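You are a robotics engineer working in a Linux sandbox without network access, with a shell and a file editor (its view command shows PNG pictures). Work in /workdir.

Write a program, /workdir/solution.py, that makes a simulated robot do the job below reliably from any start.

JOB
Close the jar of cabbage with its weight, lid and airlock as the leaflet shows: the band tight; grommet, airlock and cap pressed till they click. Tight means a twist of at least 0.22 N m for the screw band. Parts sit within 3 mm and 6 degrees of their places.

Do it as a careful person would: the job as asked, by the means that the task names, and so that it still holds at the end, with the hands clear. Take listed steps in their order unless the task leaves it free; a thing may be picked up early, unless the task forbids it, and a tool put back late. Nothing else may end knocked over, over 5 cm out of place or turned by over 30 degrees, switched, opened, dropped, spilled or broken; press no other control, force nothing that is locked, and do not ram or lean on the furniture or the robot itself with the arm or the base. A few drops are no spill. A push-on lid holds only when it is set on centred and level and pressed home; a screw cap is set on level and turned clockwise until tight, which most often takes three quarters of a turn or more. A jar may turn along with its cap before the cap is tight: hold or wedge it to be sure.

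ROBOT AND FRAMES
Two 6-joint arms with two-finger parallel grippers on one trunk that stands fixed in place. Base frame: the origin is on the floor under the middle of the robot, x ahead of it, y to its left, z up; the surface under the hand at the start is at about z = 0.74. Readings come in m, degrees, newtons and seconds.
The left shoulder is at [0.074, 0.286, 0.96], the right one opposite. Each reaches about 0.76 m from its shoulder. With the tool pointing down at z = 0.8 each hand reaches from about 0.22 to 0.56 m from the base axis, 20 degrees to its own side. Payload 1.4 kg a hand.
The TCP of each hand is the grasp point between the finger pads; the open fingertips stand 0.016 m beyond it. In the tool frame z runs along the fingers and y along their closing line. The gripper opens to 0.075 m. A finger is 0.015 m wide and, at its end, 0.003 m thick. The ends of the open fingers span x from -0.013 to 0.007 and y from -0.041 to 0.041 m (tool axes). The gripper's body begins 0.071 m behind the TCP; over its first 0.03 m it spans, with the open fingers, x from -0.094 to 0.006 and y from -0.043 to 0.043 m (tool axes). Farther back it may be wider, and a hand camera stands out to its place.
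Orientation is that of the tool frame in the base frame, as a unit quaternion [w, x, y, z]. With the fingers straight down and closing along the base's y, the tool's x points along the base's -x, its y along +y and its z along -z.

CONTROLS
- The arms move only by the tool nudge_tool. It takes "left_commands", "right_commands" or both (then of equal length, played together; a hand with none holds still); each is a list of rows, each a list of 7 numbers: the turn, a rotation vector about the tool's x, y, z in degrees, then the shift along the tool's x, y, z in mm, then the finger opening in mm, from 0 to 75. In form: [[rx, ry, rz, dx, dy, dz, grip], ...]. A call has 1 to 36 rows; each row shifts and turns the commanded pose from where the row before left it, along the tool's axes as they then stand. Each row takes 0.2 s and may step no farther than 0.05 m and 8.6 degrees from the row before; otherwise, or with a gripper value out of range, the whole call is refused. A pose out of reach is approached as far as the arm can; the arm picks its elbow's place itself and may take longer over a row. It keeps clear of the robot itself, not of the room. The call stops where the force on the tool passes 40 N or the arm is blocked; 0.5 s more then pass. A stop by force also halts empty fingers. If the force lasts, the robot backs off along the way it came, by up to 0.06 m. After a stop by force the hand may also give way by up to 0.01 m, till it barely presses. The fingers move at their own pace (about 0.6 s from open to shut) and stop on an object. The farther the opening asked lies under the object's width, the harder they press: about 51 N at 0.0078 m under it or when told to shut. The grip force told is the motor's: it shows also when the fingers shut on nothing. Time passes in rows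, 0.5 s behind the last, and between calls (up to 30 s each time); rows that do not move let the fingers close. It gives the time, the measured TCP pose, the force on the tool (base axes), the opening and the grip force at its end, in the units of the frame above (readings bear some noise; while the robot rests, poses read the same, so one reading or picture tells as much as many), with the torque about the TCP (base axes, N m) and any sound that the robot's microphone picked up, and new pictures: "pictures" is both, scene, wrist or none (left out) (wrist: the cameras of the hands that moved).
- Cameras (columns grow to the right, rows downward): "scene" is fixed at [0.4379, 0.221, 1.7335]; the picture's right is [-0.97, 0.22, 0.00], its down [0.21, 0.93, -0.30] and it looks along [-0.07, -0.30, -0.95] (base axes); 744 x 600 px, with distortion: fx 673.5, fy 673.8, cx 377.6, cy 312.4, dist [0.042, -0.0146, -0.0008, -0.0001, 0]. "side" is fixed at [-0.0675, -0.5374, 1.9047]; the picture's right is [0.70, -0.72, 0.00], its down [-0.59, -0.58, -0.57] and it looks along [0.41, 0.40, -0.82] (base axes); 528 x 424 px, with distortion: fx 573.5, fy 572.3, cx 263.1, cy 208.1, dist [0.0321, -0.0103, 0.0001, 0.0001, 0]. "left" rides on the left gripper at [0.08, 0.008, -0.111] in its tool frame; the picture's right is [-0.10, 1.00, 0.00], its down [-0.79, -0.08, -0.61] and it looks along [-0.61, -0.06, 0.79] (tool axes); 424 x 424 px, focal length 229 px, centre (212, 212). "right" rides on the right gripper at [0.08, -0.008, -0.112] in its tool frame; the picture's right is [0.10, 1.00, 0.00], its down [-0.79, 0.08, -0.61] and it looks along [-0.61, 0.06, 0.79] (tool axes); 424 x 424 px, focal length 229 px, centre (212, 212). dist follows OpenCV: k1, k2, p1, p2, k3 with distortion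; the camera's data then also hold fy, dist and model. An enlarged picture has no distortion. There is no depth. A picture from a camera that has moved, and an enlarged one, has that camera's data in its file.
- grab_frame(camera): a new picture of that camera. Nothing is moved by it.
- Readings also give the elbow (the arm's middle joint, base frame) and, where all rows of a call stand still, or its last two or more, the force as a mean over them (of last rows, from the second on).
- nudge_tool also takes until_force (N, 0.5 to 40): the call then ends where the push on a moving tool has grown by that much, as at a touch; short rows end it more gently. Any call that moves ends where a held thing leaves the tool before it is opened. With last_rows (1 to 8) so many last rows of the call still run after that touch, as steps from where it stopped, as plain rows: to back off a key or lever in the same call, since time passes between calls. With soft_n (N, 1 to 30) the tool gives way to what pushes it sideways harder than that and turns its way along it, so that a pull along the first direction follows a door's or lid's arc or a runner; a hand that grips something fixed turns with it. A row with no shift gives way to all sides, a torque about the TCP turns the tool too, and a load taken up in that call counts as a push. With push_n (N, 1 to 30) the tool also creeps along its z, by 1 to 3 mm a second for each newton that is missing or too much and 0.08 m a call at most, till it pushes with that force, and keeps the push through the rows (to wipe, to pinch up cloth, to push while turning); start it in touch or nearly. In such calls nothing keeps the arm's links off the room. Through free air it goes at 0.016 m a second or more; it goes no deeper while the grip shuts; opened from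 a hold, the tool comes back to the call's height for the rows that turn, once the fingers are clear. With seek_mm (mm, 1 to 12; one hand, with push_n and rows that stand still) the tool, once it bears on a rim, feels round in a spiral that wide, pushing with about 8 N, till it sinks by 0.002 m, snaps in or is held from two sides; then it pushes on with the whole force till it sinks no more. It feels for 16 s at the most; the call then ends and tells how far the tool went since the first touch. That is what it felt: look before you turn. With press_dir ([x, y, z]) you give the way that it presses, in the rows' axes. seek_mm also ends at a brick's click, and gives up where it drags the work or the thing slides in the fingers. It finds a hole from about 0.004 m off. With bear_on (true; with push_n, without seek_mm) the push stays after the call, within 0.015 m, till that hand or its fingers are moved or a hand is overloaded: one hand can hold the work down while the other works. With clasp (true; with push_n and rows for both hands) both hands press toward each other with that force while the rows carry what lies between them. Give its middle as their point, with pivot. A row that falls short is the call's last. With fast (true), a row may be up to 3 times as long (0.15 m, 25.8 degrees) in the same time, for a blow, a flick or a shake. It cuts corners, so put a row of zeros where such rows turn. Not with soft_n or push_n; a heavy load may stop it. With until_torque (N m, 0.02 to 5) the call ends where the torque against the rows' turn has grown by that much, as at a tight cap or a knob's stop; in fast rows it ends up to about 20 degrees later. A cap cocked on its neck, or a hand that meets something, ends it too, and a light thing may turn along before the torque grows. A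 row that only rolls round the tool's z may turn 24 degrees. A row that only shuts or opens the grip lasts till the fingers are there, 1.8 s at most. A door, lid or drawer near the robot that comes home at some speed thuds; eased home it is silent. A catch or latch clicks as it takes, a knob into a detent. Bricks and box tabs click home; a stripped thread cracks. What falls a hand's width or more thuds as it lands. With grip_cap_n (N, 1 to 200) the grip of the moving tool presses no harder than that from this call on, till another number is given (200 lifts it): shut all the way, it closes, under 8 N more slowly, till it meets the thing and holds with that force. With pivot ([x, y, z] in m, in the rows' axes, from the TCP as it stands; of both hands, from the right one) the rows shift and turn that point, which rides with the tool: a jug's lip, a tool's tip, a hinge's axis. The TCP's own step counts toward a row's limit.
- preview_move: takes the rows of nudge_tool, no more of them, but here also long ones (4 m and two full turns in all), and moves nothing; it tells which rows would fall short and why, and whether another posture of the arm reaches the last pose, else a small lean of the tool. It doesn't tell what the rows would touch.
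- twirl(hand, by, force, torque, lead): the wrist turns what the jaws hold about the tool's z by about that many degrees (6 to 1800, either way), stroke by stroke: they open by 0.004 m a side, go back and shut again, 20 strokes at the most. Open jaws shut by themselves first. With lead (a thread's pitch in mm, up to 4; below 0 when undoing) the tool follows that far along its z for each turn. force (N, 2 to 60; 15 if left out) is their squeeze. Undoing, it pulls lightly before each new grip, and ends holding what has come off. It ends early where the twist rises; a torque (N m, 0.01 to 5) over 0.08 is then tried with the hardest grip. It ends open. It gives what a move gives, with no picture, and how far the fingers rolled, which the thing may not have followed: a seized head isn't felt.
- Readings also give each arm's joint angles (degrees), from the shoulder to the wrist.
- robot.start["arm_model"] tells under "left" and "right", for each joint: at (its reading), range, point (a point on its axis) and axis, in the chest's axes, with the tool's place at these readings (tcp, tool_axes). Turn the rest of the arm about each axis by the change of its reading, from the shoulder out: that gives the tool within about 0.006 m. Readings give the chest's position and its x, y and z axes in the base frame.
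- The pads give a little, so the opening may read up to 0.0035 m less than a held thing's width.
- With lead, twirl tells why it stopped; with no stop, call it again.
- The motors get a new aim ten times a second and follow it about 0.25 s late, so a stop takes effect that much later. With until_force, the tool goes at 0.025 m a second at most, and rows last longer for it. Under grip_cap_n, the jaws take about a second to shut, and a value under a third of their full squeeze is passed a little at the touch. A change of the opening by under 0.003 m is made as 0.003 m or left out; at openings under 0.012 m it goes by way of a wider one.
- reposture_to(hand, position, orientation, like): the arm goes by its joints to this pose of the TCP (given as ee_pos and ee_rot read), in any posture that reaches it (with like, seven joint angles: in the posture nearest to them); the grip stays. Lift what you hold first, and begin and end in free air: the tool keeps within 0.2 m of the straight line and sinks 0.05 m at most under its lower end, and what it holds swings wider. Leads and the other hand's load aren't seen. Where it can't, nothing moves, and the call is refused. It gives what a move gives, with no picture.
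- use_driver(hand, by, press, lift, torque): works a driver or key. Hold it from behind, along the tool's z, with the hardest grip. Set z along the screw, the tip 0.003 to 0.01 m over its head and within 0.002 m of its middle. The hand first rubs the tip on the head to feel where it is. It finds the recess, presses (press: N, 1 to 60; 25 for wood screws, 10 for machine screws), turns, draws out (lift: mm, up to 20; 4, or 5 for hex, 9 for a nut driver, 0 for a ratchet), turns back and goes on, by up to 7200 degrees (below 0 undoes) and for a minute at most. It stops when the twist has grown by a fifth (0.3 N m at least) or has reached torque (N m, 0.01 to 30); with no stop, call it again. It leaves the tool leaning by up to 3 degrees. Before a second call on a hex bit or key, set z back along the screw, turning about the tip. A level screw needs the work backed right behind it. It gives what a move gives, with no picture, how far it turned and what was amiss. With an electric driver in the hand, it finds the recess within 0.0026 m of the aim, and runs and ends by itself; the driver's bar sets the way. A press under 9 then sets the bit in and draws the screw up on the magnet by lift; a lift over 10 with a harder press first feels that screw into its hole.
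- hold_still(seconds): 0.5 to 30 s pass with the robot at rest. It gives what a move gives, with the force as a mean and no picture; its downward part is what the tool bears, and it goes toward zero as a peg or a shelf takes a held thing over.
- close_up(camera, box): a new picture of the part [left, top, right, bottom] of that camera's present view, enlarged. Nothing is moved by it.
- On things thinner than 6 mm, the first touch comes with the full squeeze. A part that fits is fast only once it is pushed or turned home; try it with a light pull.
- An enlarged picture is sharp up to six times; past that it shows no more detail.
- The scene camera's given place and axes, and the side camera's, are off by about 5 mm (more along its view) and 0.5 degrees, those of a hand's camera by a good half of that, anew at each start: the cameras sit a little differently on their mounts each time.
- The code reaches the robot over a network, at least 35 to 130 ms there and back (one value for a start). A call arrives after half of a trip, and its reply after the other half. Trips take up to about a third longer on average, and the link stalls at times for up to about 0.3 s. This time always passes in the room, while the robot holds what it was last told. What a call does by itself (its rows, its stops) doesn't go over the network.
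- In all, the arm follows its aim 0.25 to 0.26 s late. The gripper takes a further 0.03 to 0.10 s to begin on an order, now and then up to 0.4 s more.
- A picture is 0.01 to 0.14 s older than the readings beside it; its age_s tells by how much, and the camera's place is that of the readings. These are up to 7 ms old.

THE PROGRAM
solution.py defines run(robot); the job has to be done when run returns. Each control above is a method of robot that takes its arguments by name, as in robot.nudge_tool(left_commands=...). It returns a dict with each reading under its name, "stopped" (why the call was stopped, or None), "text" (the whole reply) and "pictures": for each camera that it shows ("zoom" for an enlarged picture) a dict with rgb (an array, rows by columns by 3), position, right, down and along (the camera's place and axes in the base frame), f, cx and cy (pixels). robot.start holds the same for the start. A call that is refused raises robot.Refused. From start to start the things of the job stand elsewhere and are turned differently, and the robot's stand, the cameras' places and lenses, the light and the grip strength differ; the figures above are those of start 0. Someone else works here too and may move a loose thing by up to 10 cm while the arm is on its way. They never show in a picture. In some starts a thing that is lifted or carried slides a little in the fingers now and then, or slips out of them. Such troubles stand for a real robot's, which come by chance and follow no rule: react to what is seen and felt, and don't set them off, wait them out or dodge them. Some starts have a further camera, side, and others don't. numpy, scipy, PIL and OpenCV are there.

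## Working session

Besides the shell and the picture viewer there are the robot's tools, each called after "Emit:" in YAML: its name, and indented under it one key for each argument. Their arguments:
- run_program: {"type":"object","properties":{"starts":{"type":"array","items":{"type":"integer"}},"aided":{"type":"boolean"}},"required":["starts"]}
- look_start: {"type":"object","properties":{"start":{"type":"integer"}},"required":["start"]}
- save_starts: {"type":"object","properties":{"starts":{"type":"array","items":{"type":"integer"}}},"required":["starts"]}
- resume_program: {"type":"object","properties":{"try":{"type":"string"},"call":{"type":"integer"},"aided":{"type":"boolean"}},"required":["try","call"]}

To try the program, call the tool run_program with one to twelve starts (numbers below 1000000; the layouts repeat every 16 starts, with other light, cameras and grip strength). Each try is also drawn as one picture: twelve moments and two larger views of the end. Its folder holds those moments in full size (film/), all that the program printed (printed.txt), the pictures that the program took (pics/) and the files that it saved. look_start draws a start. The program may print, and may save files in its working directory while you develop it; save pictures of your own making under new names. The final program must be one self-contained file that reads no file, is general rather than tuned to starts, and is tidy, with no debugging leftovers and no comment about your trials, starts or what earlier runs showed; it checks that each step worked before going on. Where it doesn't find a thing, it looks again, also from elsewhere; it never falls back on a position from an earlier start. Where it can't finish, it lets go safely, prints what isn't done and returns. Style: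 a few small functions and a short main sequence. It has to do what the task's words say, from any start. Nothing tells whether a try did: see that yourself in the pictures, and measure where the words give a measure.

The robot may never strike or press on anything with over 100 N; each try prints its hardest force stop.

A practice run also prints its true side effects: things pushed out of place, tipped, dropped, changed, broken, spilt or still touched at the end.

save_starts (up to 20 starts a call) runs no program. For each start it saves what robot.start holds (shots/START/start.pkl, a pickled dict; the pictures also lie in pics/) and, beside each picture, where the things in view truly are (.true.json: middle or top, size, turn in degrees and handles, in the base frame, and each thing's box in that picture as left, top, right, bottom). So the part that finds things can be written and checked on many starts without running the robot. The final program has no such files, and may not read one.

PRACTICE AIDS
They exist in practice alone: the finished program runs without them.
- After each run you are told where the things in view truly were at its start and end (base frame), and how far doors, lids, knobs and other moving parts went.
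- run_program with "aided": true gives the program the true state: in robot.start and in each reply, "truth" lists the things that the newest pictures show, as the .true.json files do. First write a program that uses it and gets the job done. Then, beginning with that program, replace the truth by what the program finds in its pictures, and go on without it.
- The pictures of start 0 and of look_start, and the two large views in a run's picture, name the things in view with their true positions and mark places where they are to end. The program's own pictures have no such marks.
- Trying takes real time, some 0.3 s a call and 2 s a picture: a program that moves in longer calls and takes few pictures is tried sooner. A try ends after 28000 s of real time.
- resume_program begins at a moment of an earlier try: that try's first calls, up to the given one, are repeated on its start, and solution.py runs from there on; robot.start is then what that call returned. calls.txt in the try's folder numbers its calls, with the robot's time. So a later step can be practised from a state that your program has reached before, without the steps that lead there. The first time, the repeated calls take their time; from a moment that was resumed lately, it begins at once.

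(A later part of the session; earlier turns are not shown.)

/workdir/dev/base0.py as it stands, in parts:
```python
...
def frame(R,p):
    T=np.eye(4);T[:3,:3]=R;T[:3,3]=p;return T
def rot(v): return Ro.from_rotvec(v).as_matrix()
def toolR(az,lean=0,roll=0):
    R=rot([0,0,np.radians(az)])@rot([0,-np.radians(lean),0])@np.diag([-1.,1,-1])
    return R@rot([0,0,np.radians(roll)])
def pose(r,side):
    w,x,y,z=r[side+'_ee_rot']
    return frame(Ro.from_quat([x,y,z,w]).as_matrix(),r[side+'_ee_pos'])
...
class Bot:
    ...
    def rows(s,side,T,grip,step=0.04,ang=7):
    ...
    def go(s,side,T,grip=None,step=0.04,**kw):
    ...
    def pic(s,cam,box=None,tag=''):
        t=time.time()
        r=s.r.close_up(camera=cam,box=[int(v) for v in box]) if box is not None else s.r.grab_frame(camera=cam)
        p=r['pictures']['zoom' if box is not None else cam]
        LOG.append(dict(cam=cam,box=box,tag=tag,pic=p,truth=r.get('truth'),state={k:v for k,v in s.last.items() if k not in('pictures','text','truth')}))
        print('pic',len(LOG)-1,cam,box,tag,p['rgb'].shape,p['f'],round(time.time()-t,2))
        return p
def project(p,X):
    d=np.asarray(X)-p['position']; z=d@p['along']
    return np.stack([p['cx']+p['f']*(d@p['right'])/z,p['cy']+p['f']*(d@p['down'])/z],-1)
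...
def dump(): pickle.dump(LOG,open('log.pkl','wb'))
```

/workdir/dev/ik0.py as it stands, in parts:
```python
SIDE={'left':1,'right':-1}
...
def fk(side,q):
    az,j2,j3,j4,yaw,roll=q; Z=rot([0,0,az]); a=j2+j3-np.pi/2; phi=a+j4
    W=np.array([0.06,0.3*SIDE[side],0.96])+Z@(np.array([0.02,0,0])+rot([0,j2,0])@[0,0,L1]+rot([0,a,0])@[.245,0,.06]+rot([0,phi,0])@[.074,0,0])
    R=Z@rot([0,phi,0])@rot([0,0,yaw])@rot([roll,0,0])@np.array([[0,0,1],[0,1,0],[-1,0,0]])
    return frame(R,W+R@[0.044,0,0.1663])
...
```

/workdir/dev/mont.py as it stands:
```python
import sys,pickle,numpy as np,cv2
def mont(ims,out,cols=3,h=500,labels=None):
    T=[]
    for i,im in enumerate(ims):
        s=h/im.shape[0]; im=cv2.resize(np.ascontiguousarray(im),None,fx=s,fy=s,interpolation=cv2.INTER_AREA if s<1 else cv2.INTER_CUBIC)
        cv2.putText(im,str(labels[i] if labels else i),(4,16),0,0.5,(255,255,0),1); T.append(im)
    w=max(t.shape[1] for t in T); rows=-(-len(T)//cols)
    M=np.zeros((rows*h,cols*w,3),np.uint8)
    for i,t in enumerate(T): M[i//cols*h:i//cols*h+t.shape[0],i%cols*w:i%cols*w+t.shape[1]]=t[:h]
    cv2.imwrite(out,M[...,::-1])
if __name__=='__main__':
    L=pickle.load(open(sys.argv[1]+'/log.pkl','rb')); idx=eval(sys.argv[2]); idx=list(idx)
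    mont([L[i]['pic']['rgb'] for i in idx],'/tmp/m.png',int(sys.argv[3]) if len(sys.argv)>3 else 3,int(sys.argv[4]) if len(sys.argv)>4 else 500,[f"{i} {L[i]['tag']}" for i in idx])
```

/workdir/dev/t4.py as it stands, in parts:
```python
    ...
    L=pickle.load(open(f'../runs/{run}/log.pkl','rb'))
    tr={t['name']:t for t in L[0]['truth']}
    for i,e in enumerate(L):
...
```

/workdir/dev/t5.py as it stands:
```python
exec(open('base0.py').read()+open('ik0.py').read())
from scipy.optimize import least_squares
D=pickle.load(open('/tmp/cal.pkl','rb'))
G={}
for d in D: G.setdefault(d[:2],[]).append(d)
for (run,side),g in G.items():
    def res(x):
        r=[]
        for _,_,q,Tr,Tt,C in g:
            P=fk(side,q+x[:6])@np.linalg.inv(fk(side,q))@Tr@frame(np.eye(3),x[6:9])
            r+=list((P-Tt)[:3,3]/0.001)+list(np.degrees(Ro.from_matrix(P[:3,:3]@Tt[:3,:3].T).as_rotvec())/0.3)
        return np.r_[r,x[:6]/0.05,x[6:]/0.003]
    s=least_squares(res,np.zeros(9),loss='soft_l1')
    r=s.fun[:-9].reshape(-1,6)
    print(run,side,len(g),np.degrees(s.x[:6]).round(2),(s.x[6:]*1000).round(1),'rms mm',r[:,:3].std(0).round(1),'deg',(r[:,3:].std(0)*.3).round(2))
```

```bash
cd /workdir/dev; sed -i "s/tr={t\['name'\]:t for t in L\[0\]\['truth'\]}/tr={t['name']:t for e in L for t in e['truth']}/" t4.py t3.py; python3 t4.py 005_start2 005_start15 005_start31 | cut -c5-; python3 t5.py
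```

```text
start2 12 left [-28.  30.  94.  35.   0.   0.] dp [ 2.4  0.3 -1.3] rot [ 3.5  0.8 -2. ] 0.58 0.05
start2 14 left [-30.  54.  55.  65.   8. -52.] dp [ 4.6  6.1 -1.8] rot [ 2.8  1.1 -2.4] 0.53 0.06
start2 16 left [-26.  54.  56.  64.  -7.  52.] dp [ 1.5 -0.8 -1.2] rot [ 2.6  1.5 -2.7] 0.54 0.05
start2 18 left [-27.  11. 128.   6.  -1.   0.] dp [ 1.8  2.7 -1.7] rot [ 3.3  0.6 -1.7] 0.54 0.03
start2 20 left [-14.  45.  73.  62.  -0.   0.] dp [ 3.6 -0.5  1.3] rot [ 1.8  1.4 -3. ] 0.55 0.06
start2 22 left [-14.  17. 115.  27.  -0.   0.] dp [ 1.3  0.2 -1. ] rot [ 2.3  0.8 -2.1] 0.55 0.04
start2 24 left [-16.  35.  89.  48.   8. -52.] dp [3.2 4.3 0.6] rot [ 1.8  2.  -2.5] 0.56 0.04
start2 26 left [-11.  36.  88.  49.  -8.  52.] dp [-0.8 -3.5  2.3] rot [ 3.   0.5 -2.6] 0.65 0.07
start2 28 left [-33.  41.  78.  60.  -0.   0.] dp [5.5 2.2 2.1] rot [ 2.7  1.5 -2.7] 0.54 0.06
start2 30 left [-33.  14. 119.  27.  -0.   0.] dp [ 2.9  3.  -0.2] rot [ 3.1  0.4 -2.3] 0.52 0.04
start2 34 left [-31.  32.  94.  48.  -8.  52.] dp [1.8 1.8 1.5] rot [ 2.4  0.8 -3. ] 0.52 0.04
start2 36 left [-25.  26. 103.  51.  -0.   0.] dp [4.2 1.6 1.8] rot [ 2.1  1.2 -2.9] 0.52 0.08
start2 38 left [-25.  -2. 136.  26.  -0.   0.] dp [ 5.   3.4 -1.9] rot [ 2.6  0.7 -2.4] 0.54 0.06
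start2 40 left [-28.  18. 114.  41.   8. -52.] dp [4.  5.4 1.4] rot [ 2.4  1.2 -2.5] 0.56 0.05
start2 42 left [-22.  18. 114.  41.  -8.  53.] dp [1.  0.3 0.6] rot [ 2.4  0.4 -2.8] 0.61 0.05
start2 44 left [-46.  46.  39.  74.  -0.   1.] dp [ 4.1  1.1 -1.8] rot [ 3.6 -0.  -1.6] 0.67 0.16
start2 46 left [-46.  14.  94.  37.  -0.   0.] dp [ 3.3  1.3 -1. ] rot [ 4.   0.2 -0.9] 0.65 0.12
start2 48 left [-53.  40.  49.  69.  14. -34.] dp [ 8.   2.7 -0.1] rot [ 4.1  0.5 -1.6] 0.68 0.07
start2 50 left [-39.  41.  48.  70. -15.  35.] dp [ 0.5 -3.1 -5.1] rot [ 3.2 -0.3 -1.7] 0.65 0.22
start2 86 right [ 24.  33.  62.  78.   7. -51.] dp [-0.4  9.3  3.4] rot [ 2.  -2.5 -2.7] 0.52 0.1
start2 88 right [28. 34. 62. 78. -8. 52.] dp [1.8 6.1 2.7] rot [ 3.5 -3.  -2.7] 0.64 0.08
start15 12 left [-31.  59.  46.  74.   0.  -1.] dp [ -9.5 -13.6  -2.6] rot [-0.9 -4.7  2.1] 0.67 0.08
start15 14 left [-30.  27. 101.  31.  -0.  -0.] dp [ -6.6 -14.9   6.3] rot [-1.7 -4.2  2.7] 0.63 0.06
start15 20 left [-19.  37.  86.  56.   0.  -1.] dp [ -3.2 -10.9  -0.5] rot [-0.4 -4.8  1.9] 0.68 0.07
start15 22 left [-18.  10. 124.  25.  -0.   0.] dp [-2.6 -9.4  7. ] rot [-1.6 -4.6  1.8] 0.65 0.06
start15 24 left [-21.  29. 100.  44.   8. -52.] dp [ 1.7 -9.9  3. ] rot [-1.2 -5.1  2.1] 0.74 0.08
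start15 26 left [-16.  29. 100.  44.  -8.  52.] dp [-6.1 -6.2  3.1] rot [-0.3 -4.6  1.7] 0.79 0.07
start15 28 left [-40.   4. 130.  25.  -0.  -0.] dp [ -8.5 -16.3   8.5] rot [-2.8 -3.3  2. ] 0.55 0.07
start15 32 left [-37.  23. 107.  43.  -8.  52.] dp [ -9.8 -10.8   3.3] rot [-2.4 -4.2  2. ] 0.62 0.05
start15 34 left [-40. -20. 157.   8.  -0.   0.] dp [ -8.9 -11.6  13.8] rot [-3.8 -2.9  1.7] 0.59 0.05
start15 38 left [-20. -27. 138.  48.  -0.   0.] dp [-0.8 -8.   8.1] rot [-1.5 -4.4  2.1] 0.63 0.09
start15 40 left [-24.  -5. 124.  54.   8. -54.] dp [  4.3 -11.6   6.7] rot [-1.  -4.4  2.1] 0.61 0.08
start15 42 left [-16.  -4. 124.  54.  -8.  54.] dp [-5.3 -3.8  1. ] rot [-0.9 -5.1  1.8] 0.62 0.09
start15 44 left [-46.  43.  29.  89.  -0.   0.] dp [-20.  -18.    6.9] rot [-2.4 -3.9  2.9] 0.71 0.18
start15 50 left [-38.  37.  37.  85. -15.  35.] dp [-14.1 -15.6   7.1] rot [-1.7 -3.4  1.9] 0.78 0.19
start15 54 right [ 26. -38. 134.  64.  -0.   1.] dp [1.  0.3 0. ] rot [ 2.8 -1.1 -2.5] 0.73 0.09
start15 56 right [ 24. -28. 136.  53.   2. -10.] dp [ 0.6 -0.2  0. ] rot [ 2.5 -1.1 -2.8] 0.74 0.07
start15 58 right [ 26. -24. 133.  53.  -4.  32.] dp [1.2 2.6 0.4] rot [ 2.8 -1.5 -2.6] 0.63 0.08
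start15 60 right [ 21. -14. 123.  55.  -1.  13.] dp [ 1.1  1.7 -0.2] rot [ 2.3 -1.6 -2.8] 0.66 0.08
start15 62 right [ 33. -45. 140.  51. -12.  22.] dp [-0.   3.8  2.4] rot [ 3.5 -1.3 -2. ] 0.61 0.04
start15 64 right [ 18. -25. 129.  53.   6. -39.] dp [-0.3 -0.2  0.2] rot [ 2.3 -1.3 -2.5] 0.58 0.07
start15 66 right [ 27. -23. 127.  54. -11.  55.] dp [2.6 1.6 2.8] rot [ 3.3 -1.4 -2.3] 0.74 0.07
start15 68 right [ 10.  -9. 108.  61.  -0.  19.] dp [0.2 0.1 1. ] rot [ 2.1 -2.2 -2.6] 0.8 0.09
start15 70 right [ 23. -36. 132.  47. -14.  28.] dp [0.8 1.  2.8] rot [ 3.6 -1.9 -1.5] 0.81 0.12
start15 72 right [  8. -19. 119.  51.   6. -33.] dp [-0.8 -1.1  0.6] rot [ 2.3 -1.8 -2.5] 0.72 0.12
start15 74 right [ 18. -15. 114.  58. -12.  76.] dp [ 0.8 -0.   2.1] rot [ 2.8 -2.9 -2.5] 0.84 0.16
start15 76 right [ 18. -20. 124.  56.  -3.  24.] dp [2.2 0.8 0.7] rot [ 2.5 -1.6 -2.5] 0.68 0.05
start15 78 right [ 39. -46. 143.  50. -23.  41.] dp [0.5 2.7 2.8] rot [ 4.2 -1.3 -1.6] 0.74 0.05
start15 80 right [ 17. -30. 134.  47.   2. -26.] dp [-0.2  0.2  0.5] rot [ 2.6 -1.5 -2.3] 0.72 0.08
start15 82 right [ 27. -24. 128.  55. -16.  83.] dp [4.  0.2 3.1] rot [ 3.4 -1.9 -2.6] 0.78 0.14
start15 84 right [ 49.  -2.  76.  72. -21.  22.] dp [ 2.   8.3 -3.2] rot [ 3.7 -0.4 -2.2] 0.68 0.15
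start15 86 right [ 42.  15.  54.  84.  -6. -26.] dp [-8.   5.4 -8.6] rot [ 3.2 -1.5 -2.4] 0.61 0.11
start15 88 right [ 43.  18.  51.  84. -14.  18.] dp [-10.6  12.9   2.7] rot [ 2.2 -1.4 -3. ] 0.65 0.15
start15 90 right [ 16. -17.  96.  59.  27. -50.] dp [-9.2  6.4 -5.3] rot [ 2.5 -1.2 -2. ] 0.62 0.08
start31 12 left [-31.  60.  45.  74.   0.  -0.] dp [-2.4 -8.5  0.3] rot [-1.9 -5.2  1.6] 0.62 0.09
start31 18 left [-39.  25. 105.  30.  15. -36.] dp [-1.1 -8.6  9.6] rot [-3.4 -4.6  2.2] 0.6 0.06
start31 20 left [-19.  37.  86.  56.   0.  -0.] dp [ 3.1 -5.2  1.1] rot [-0.3 -5.5  1.8] 0.64 0.06
start31 22 left [-19.  10. 124.  25.  -0.  -0.] dp [ 3.8 -3.7  9.1] rot [-1.6 -5.1  1.8] 0.62 0.06
start31 24 left [-21.  29.  99.  45.   8. -52.] dp [ 1.9 -0.8  4.9] rot [-1.4 -5.4  1.9] 0.72 0.08
start31 26 left [-16.  29. 100.  45.  -8.  52.] dp [ 3.3 -7.   6.2] rot [-0.6 -4.9  1.7] 0.75 0.07
start31 28 left [-39.   4. 130.  25.  -0.   0.] dp [  0.2 -10.7  10.2] rot [-3.4 -4.   1.6] 0.55 0.08
start31 30 left [-42.  23. 108.  43.   8. -52.] dp [-0.4 -9.   6. ] rot [-2.8 -4.4  2.1] 0.63 0.07
start31 32 left [-37.  23. 108.  42.  -8.  52.] dp [ -1.3 -13.8   5.6] rot [-2.9 -4.6  1.8] 0.63 0.05
start31 38 left [-20. -26. 139.  47.  -0.   1.] dp [ 6.  -1.3  8.9] rot [-1.8 -5.   1.7] 0.63 0.09
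start31 40 left [-24.  -4. 125.  53.   8. -53.] dp [ 3.4 -1.4  5.7] rot [-1.4 -5.2  1.7] 0.64 0.08
start31 42 left [-16.  -4. 125.  53.  -8.  54.] dp [ 2.8 -5.3  1.9] rot [-1.3 -5.8  1.8] 0.6 0.09
start31 50 left [-38.  37.  40.  83. -15.  35.] dp [ -2.4 -17.2  10.8] rot [-1.9 -3.4  1.5] 0.8 0.19
start31 54 right [ 25. -38. 134.  63.   0.  -1.] dp [2.4 0.3 9.4] rot [ 3.  -1.4 -2.5] 0.76 0.09
start31 56 right [ 24. -27. 135.  54.   2. -10.] dp [2.2 0.7 8.9] rot [ 2.7 -1.4 -2.8] 0.78 0.07
start31 58 right [ 27. -23. 133.  53.  -5.  35.] dp [ 2.8 -0.3  8.8] rot [ 2.7 -1.7 -3. ] 0.7 0.07
start31 60 right [ 20. -12. 122.  55.  -1.  12.] dp [2.7 0.8 8. ] rot [ 2.3 -2.1 -3. ] 0.71 0.08
start31 62 right [ 30. -43. 140.  50. -10.  20.] dp [-0.7  2.1 11.4] rot [ 3.4 -1.6 -2.2] 0.67 0.04
start31 64 right [ 16. -24. 128.  53.   7. -41.] dp [0.8 1.1 9.6] rot [ 2.5 -1.4 -2.8] 0.62 0.07
start31 66 right [ 26. -21. 126.  54. -10.  54.] dp [ 1.4 -1.7  9.9] rot [ 3.  -2.  -2.7] 0.77 0.08
start31 68 right [ 10.  -9. 108.  61.  -1.  22.] dp [-0.1 -1.8  8.8] rot [ 2.1 -2.7 -2.7] 0.79 0.1
start31 70 right [ 25. -35. 132.  47. -17.  33.] dp [-2.3 -0.3  9.8] rot [ 3.6 -2.6 -1.8] 0.77 0.13
start31 72 right [  9. -20. 121.  51.   4. -29.] dp [ 1.   1.1 12.8] rot [ 2.2 -1.4 -1.6] 0.53 0.15
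start31 74 right [ 18. -14. 115.  58. -13.  79.] dp [-5.3 -2.4  8.2] rot [ 2.3 -3.7 -2.7] 0.83 0.16
start31 76 right [ 19. -19. 124.  55.  -4.  29.] dp [ 2.6 -1.   9. ] rot [ 2.6 -2.  -2.7] 0.76 0.05
start31 78 right [ 42. -43. 142.  50. -26.  46.] dp [-2.5  1.4 10.9] rot [ 4.1 -1.7 -1.9] 0.8 0.05
start31 80 right [ 19. -30. 134.  48.  -0. -22.] dp [-1.  -1.5  9.1] rot [ 3.8 -2.1 -2.5] 0.66 0.08
start31 82 right [ 28. -24. 130.  53. -16.  80.] dp [-1.4 -2.   8.6] rot [ 3.  -2.6 -2.8] 0.8 0.13
start31 86 right [ 43.  16.  54.  84.  -6. -29.] dp [-4.6 10.2  6.9] rot [ 2.9 -0.8 -2.4] 0.67 0.11
start31 88 right [ 45.  19.  51.  84. -15.  23.] dp [-6.8 10.6 10. ] rot [ 2.7 -1.4 -2.9] 0.69 0.14
start31 90 right [ 21. -19.  99.  56.  22. -44.] dp [-6.5  4.7 10. ] rot [ 2.7 -0.4 -1.7] 0.64 0.08
005_start2 left 19 [-0.18  1.6  -1.31  1.73  1.58  2.59] [-5.8 -1.8 -4.2] rms mm [1.4 1.6 2. ] deg [0.4  0.43 0.28]
005_start2 right 2 [ 0.56 -3.41  4.34 -4.52  0.65  3.4 ] [-2.1 -1.5  1.9] rms mm [0.  0.2 0.5] deg [0.45 0.06 0.02]
005_start15 left 14 [-1.87 -2.6   3.49 -5.3   1.7  -3.6 ] [ 3.9 -5.3 -2.6] rms mm [3.5 4.4 6.1] deg [0.41 0.36 0.33]
005_start15 right 19 [-0.73 -1.52  2.36 -3.12  0.95  2.45] [-0.4 -0.3 -4.9] rms mm [3.9 3.8 4.2] deg [0.35 0.33 0.25]
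005_start31 left 13 [-1.58 -3.21  4.32 -6.11  1.41 -3.14] [-1.1  2.5 -2.9] rms mm [2.9 3.9 5.1] deg [0.39 0.33 0.21]
005_start31 right 18 [ 0.23 -1.91  2.15 -2.72  0.38  3.36] [ -4.8  -3.7 -10.5] rms mm [1.7 3.1 3. ] deg [0.4  0.34 0.28]
```

```bash
cd /workdir/dev; cat > t5.py <<'E'
exec(open('base0.py').read()+open('ik0.py').read())
from scipy.optimize import least_squares
D=pickle.load(open('/tmp/cal.pkl','rb'))
G={}
for d in D: G.setdefault(d[:2],[]).append(d)
def se(x): return frame(rot(x[3:]),x[:3])
def model(kind,side,q,Tr,x):
    P=Tr
    if 'j' in kind: P=fk(side,q+x[:6])@np.linalg.inv(fk(side,q))@Tr
    if 'w' in kind: B=frame(np.eye(3),[.06,.3*SIDE[side],.8]); P=B@se(x[9:15])@np.linalg.inv(B)@P
    if 'a' in kind: B=frame(rot([0,0,q[0]]),[.06,.3*SIDE[side],.8]); P=B@se(x[15:21])@np.linalg.inv(B)@P
    if 'r' in kind: B=frame(rot([0,0,q[0]]),P[:3,3]); P=B@se(x[21:27])@np.linalg.inv(B)@P
    return P@frame(np.eye(3),x[6:9])
for kind in ('j','w','a','r','jw','ja','jr'):
  for (run,side),g in G.items():
    if len(g)<8: continue
    def res(x):
        r=[]
        for _,_,q,Tr,Tt,C in g:
            P=model(kind,side,q,Tr,x)
            r+=list((P-Tt)[:3,3]/0.001)+list(np.degrees(Ro.from_matrix(P[:3,:3]@Tt[:3,:3].T).as_rotvec())/0.3)
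        return np.r_[r,x[:6]/0.05,x[6:9]/0.003,x[9:]/0.05]
    s=least_squares(res,np.zeros(27),loss='soft_l1')
    r=s.fun[:-27].reshape(-1,6); x=s.x
    ex=[np.r_[x[i:i+3]*1000,np.degrees(x[i+3:i+6])].round(1) for i,k in((9,'w'),(15,'a'),(21,'r')) if k in kind]
    print(kind,run[4:],side,np.degrees(x[:6]).round(1) if 'j' in kind else '',(x[6:9]*1000).round(1),*ex,'rms',r[:,:3].std(0).round(1),(r[:,3:].std(0)*.3).round(2))
E
python3 t5.py
```

```text
j start2 left [-0.2  1.6 -1.3  1.7  1.6  2.6] [-5.8 -1.8 -4.2] rms [1.4 1.6 2. ] [0.4  0.43 0.28]
j start15 left [-1.9 -2.6  3.5 -5.3  1.7 -3.6] [ 3.9 -5.3 -2.6] rms [3.5 4.4 6.1] [0.41 0.36 0.33]
j start15 right [-0.7 -1.5  2.4 -3.1  1.   2.4] [-0.4 -0.3 -4.9] rms [3.9 3.8 4.2] [0.35 0.33 0.25]
j start31 left [-1.6 -3.2  4.3 -6.1  1.4 -3.1] [-1.1  2.5 -2.9] rms [2.9 3.9 5.1] [0.39 0.33 0.21]
j start31 right [ 0.2 -1.9  2.2 -2.7  0.4  3.4] [ -4.8  -3.7 -10.5] rms [1.7 3.1 3. ] [0.4  0.34 0.28]
w start2 left  [-2.3  0.  -2.1] [ 7.5 16.6 10.3  2.4  0.9 -2. ] rms [3.9 2.2 3.3] [0.64 0.57 0.54]
w start15 left  [-3.1 -6.   0.6] [ -4.5 -17.4 -20.9  -1.1  -4.    1.8] rms [5.6 5.3 8.1] [0.94 0.63 0.34]
w start15 right  [-0.6  1.4  0.2] [ 1.7 16.1 -7.7  2.4 -1.5 -2.3] rms [3.7 7.4 5.1] [0.58 0.48 0.38]
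w start31 left  [-4.3  3.2  2.9] [ -0.4 -18.2 -20.9  -1.6  -4.5   1.6] rms [5.8 4.8 7.2] [0.95 0.63 0.18]
w start31 right  [-5.4 -1.8 -5.8] [ 0.5 19.2 -7.7  2.5 -1.7 -2.4] rms [2.7 6.8 3.9] [0.55 0.74 0.45]
a start2 left  [-3.  -1.3 -3.8] [-1.3 20.9  9.8  1.9  2.  -2.1] rms [2.  4.1 2.3] [0.56 0.51 0.55]
a start15 left  [-1.6 -4.3  3. ] [  4.1 -19.4 -20.3   0.7  -4.2   1.9] rms [4.3 7.8 8.5] [0.58 0.46 0.35]
a start15 right  [0.3 2.3 1. ] [ 8.3 13.4 -7.7  1.7 -2.4 -2.3] rms [3.6 8.3 4.4] [0.46 0.48 0.38]
a start31 left  [-0.9  2.1  4.2] [  9.5 -16.8 -21.2   0.5  -5.    1.7] rms [4.5 6.7 7.8] [0.5  0.43 0.19]
a start31 right  [-4.1 -1.  -4.1] [ 8.6 16.6 -6.5  1.6 -2.7 -2.4] rms [2.3 7.9 3.3] [0.45 0.73 0.45]
r start2 left  [-3.8 -0.2 -2. ] [-1.1  3.7 -3.2  2.   2.1 -2.4] rms [1.2 1.8 2.2] [0.55 0.53 0.55]
r start15 left  [-2.4 -5.5  2.1] [-0.8 -8.9  7.1  0.6 -4.6  2. ] rms [3.5 4.4 3.6] [0.58 0.44 0.35]
r start15 right  [-0.6  3.  -3.2] [ 1.6 -1.6 -2.4  1.9 -2.6 -2.4] rms [3.2 3.3 2.5] [0.45 0.51 0.38]
r start31 left  [-4.   1.5  4.4] [ 0.9 -7.1  9.5  0.5 -5.3  1.8] rms [1.7 4.  2.7] [0.5  0.42 0.19]
r start31 right  [-5.2 -0.4 -9.3] [ 1.2  1.4 -0.9  1.8 -2.8 -2.6] rms [1.9 3.1 1.2] [0.45 0.74 0.45]
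jw start2 left [-0.2  0.6  0.6  1.4  1.2  2.2] [-4.3 -2.2 -1.4] [10.5 -1.1  1.   0.1 -0.7 -0.2] rms [1.  0.9 1.3] [0.34 0.43 0.31]
jw start15 left [-0.6  1.4 -0.8 -4.5  1.4 -3. ] [ 0.1 -3.9  2.1] [-19.3   5.4   4.6  -0.3  -0.8  -0.6] rms [1.5 1.  1.3] [0.36 0.33 0.33]
jw start15 right [ 0.3  0.8 -0.7 -2.   1.3  4. ] [-0.1  1.1  1.6] [ -5.  -14.2  -3.1  -0.7  -0.8   0.3] rms [2.8 1.8 2.6] [0.33 0.43 0.31]
jw start31 left [-0.4  0.2  0.5 -5.6  1.  -2.4] [-3.6  3.1  4.2] [-19.1   4.7   8.5   0.   -0.3  -0.4] rms [1.2 0.7 1.2] [0.37 0.3  0.2 ]
jw start31 right [ 0.3  0.8  0.5 -3.   1.   4.1] [-4.4 -2.7 -5.4] [ -4.6 -10.2   1.6  -0.5  -1.1   0.3] rms [1.6 1.2 1.3] [0.36 0.31 0.28]
ja start2 left [-0.2  0.   0.1  1.8  2.   2.5] [-4.5 -2.1 -2.8] [ 6.9 -0.3 -1.6 -0.4  0.1 -0.2] rms [1.1 1.6 1.3] [0.39 0.43 0.26]
ja start15 left [-0.9  0.4  0.  -5.2  0.4 -3.9] [ 1.2 -4.2  3.8] [-20.2   5.1   9.8   1.4   0.2  -0.9] rms [2.  3.  1.2] [0.43 0.38 0.38]
ja start15 right [ 0.1  0.1 -0.6 -1.8  2.6  4.2] [-0.3  0.3 -2.8] [ -8.7 -16.8  -6.6  -2.2   0.1   0.1] rms [2.3 2.1 2.5] [0.39 0.46 0.42]
ja start31 left [-0.9  0.1  0.8 -6.   0.7 -3.5] [-1.6  3.2  4.2] [-18.3   4.6  11.    0.8  -0.1  -0.9] rms [1.1 3.  1.2] [0.41 0.35 0.21]
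ja start31 right [ 0.   0.2  0.6 -3.4  2.6  4.2] [ -4.5  -3.2 -11.3] [ -9.1 -13.8  -1.8  -2.3   0.1   0. ] rms [1.3 1.6 1.1] [0.43 0.31 0.36]
jr start2 left [-0.2  0.3  0.1  2.2  2.1  2.6] [-4.8 -2.  -2.9] [ 8.4 -1.  -1.3 -0.5 -0.4  0. ] rms [1.1 1.6 1.2] [0.39 0.43 0.26]
jr start15 left [-2.1  0.5 -0.3 -5.1  0.9 -2.7] [ 1.  -5.1  3.1] [-21.    4.    6.9   0.5   0.3   1.3] rms [2.2 3.6 1.1] [0.4  0.32 0.34]
jr start15 right [ 2.7  0.9 -1.6 -0.2  0.8  2.5] [-0.8  2.  -3.4] [ -5.8 -15.7  -8.7   0.2  -1.5  -3.3] rms [2.  2.6 2.2] [0.36 0.33 0.25]
jr start31 left [-2.1  0.1  0.4 -5.3  0.4 -2.3] [-1.8  2.2  4.1] [-17.1   6.4  10.2   0.7  -0.5   1.7] rms [0.9 3.2 1.1] [0.38 0.3  0.2 ]
jr start31 right [ 2.1  0.5  0.2 -2.   0.6  3.3] [ -5.7  -2.3 -12.2] [-5.5 -9.9 -3.4 -0.1 -1.2 -2.1] rms [1.3 2.1 1. ] [0.4  0.34 0.27]
```

```bash
cd /workdir
cd dev; cat > t6.py <<'E'
exec(open('base0.py').read()+open('ik0.py').read())
from mont import mont
ims=[]
for i in range(0,8):
    s=pickle.load(open(f'../shots/{i}/start.pkl','rb'))
    for side in SIDE:
        p=s['pictures'][side];T=pose(s,side)
        C=np.linalg.inv(T)@frame(np.c_[p['right'],p['down'],p['along']],p['position'])
        if i<3: print(i,side,C[:3,3]*1000,C[:3,0],C[:3,2])
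        if side=='right':
            im=cv2.resize(p['rgb'][160:340,60:360],None,fx=3,fy=3,interpolation=cv2.INTER_CUBIC)
            for y in(-.0375,.0375):
                for x in (-.005,.006):
                    u=(project(p,T[:3,:3]@[x,y,.016]+T[:3,3])-[60,160])*3
                    cv2.circle(im,tuple(u.round().astype(int)),3,(255,0,0),-1)
            ims.append(im)
mont(ims[:6],'/tmp/m.png',3,360)
E
python3 t6.py
```

```text
0 left [  79.3509    7.4973 -112.3539] [-0.0971  0.9953 -0.0007] [-0.607  -0.0587  0.7925]
0 right [  79.7645   -7.004  -111.133 ] [ 0.0957  0.9954 -0.0021] [-0.6074  0.0601  0.792 ]
1 left [  80.2239    7.0665 -112.0052] [-0.0965  0.9953 -0.0014] [-0.6106 -0.058   0.7899]
1 right [  79.4      -7.6117 -111.0644] [ 0.0992  0.995  -0.0015] [-0.6098  0.062   0.7901]
2 left [  80.6361    7.1288 -112.0786] [-0.095   0.9955  0.0005] [-0.6097 -0.0586  0.7904]
2 right [  79.0634   -7.8533 -111.1364] [0.0979 0.9952 0.003 ] [-0.6095  0.0577  0.7908]
```

View /tmp/m.png

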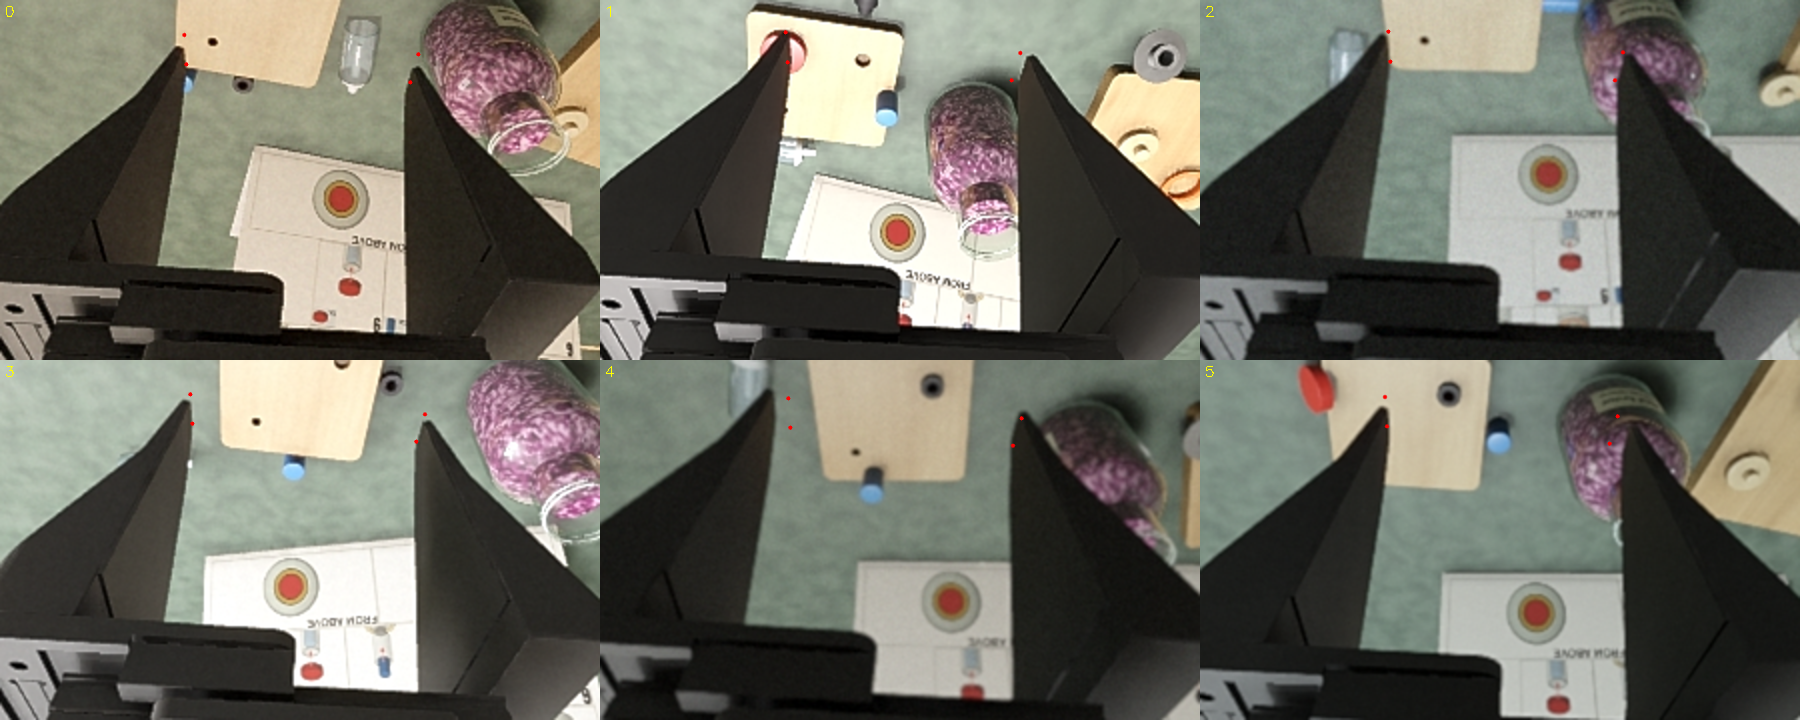

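```bash
cd /workdir/dev; cat base0.py ik0.py > ../solution.py; cat >> ../solution.py <<'E'
import io,contextlib
def run(robot):
  with open('out.txt','w') as f, contextlib.redirect_stdout(f):
    b=Bot(robot)
    for k in SIDE:
        b.go(k,frame(toolR(20*SIDE[k],10),[0.30,0.42*SIDE[k],1.0]))
        b.go(k,frame(toolR(35*SIDE[k],75),[0.42,0.55*SIDE[k],1.05]))
        for w in (75,40,8):
            b.go(k,b.cmd[k],grip=w); b.go(k,b.cmd[k])
            b.pic(k,[132,140,292,300],tag=f'f{w}')
        b.go(k,frame(toolR(20*SIDE[k],10),[0.30,0.45*SIDE[k],1.0]),grip=75)
    s=b.pic('scene',tag='scene')
    for box in ([0,0,420,340],[324,0,744,340],[0,260,420,600],[324,260,744,600]): b.pic('scene',box,tag='quad')
    dump()
    T=frame(toolR(15,30),[0.45,-0.25,0.95]); b.go('right',T)
    for d in [(1,0,0)]*4+[(-1,0,0)]*4+[(0,1,0)]*4+[(0,-1,0)]*4+[(0,0,1)]*4+[(0,0,-1)]*6:
        T=T.copy(); T[:3,3]+=np.array(d)*0.0015; b.go('right',T)
    for tgt in (frame(toolR(0,20),[0.24,-0.25,0.78]),frame(toolR(0,20),[0.30,-0.25,0.78]),frame(toolR(0,0),[0.7,-0.25,0.9])):
        r=robot.preview_move(right_commands=b.rows('right',tgt,75)); print({k:v for k,v in r.items() if k not in('truth',)})
E
```

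```text
(no output)
```

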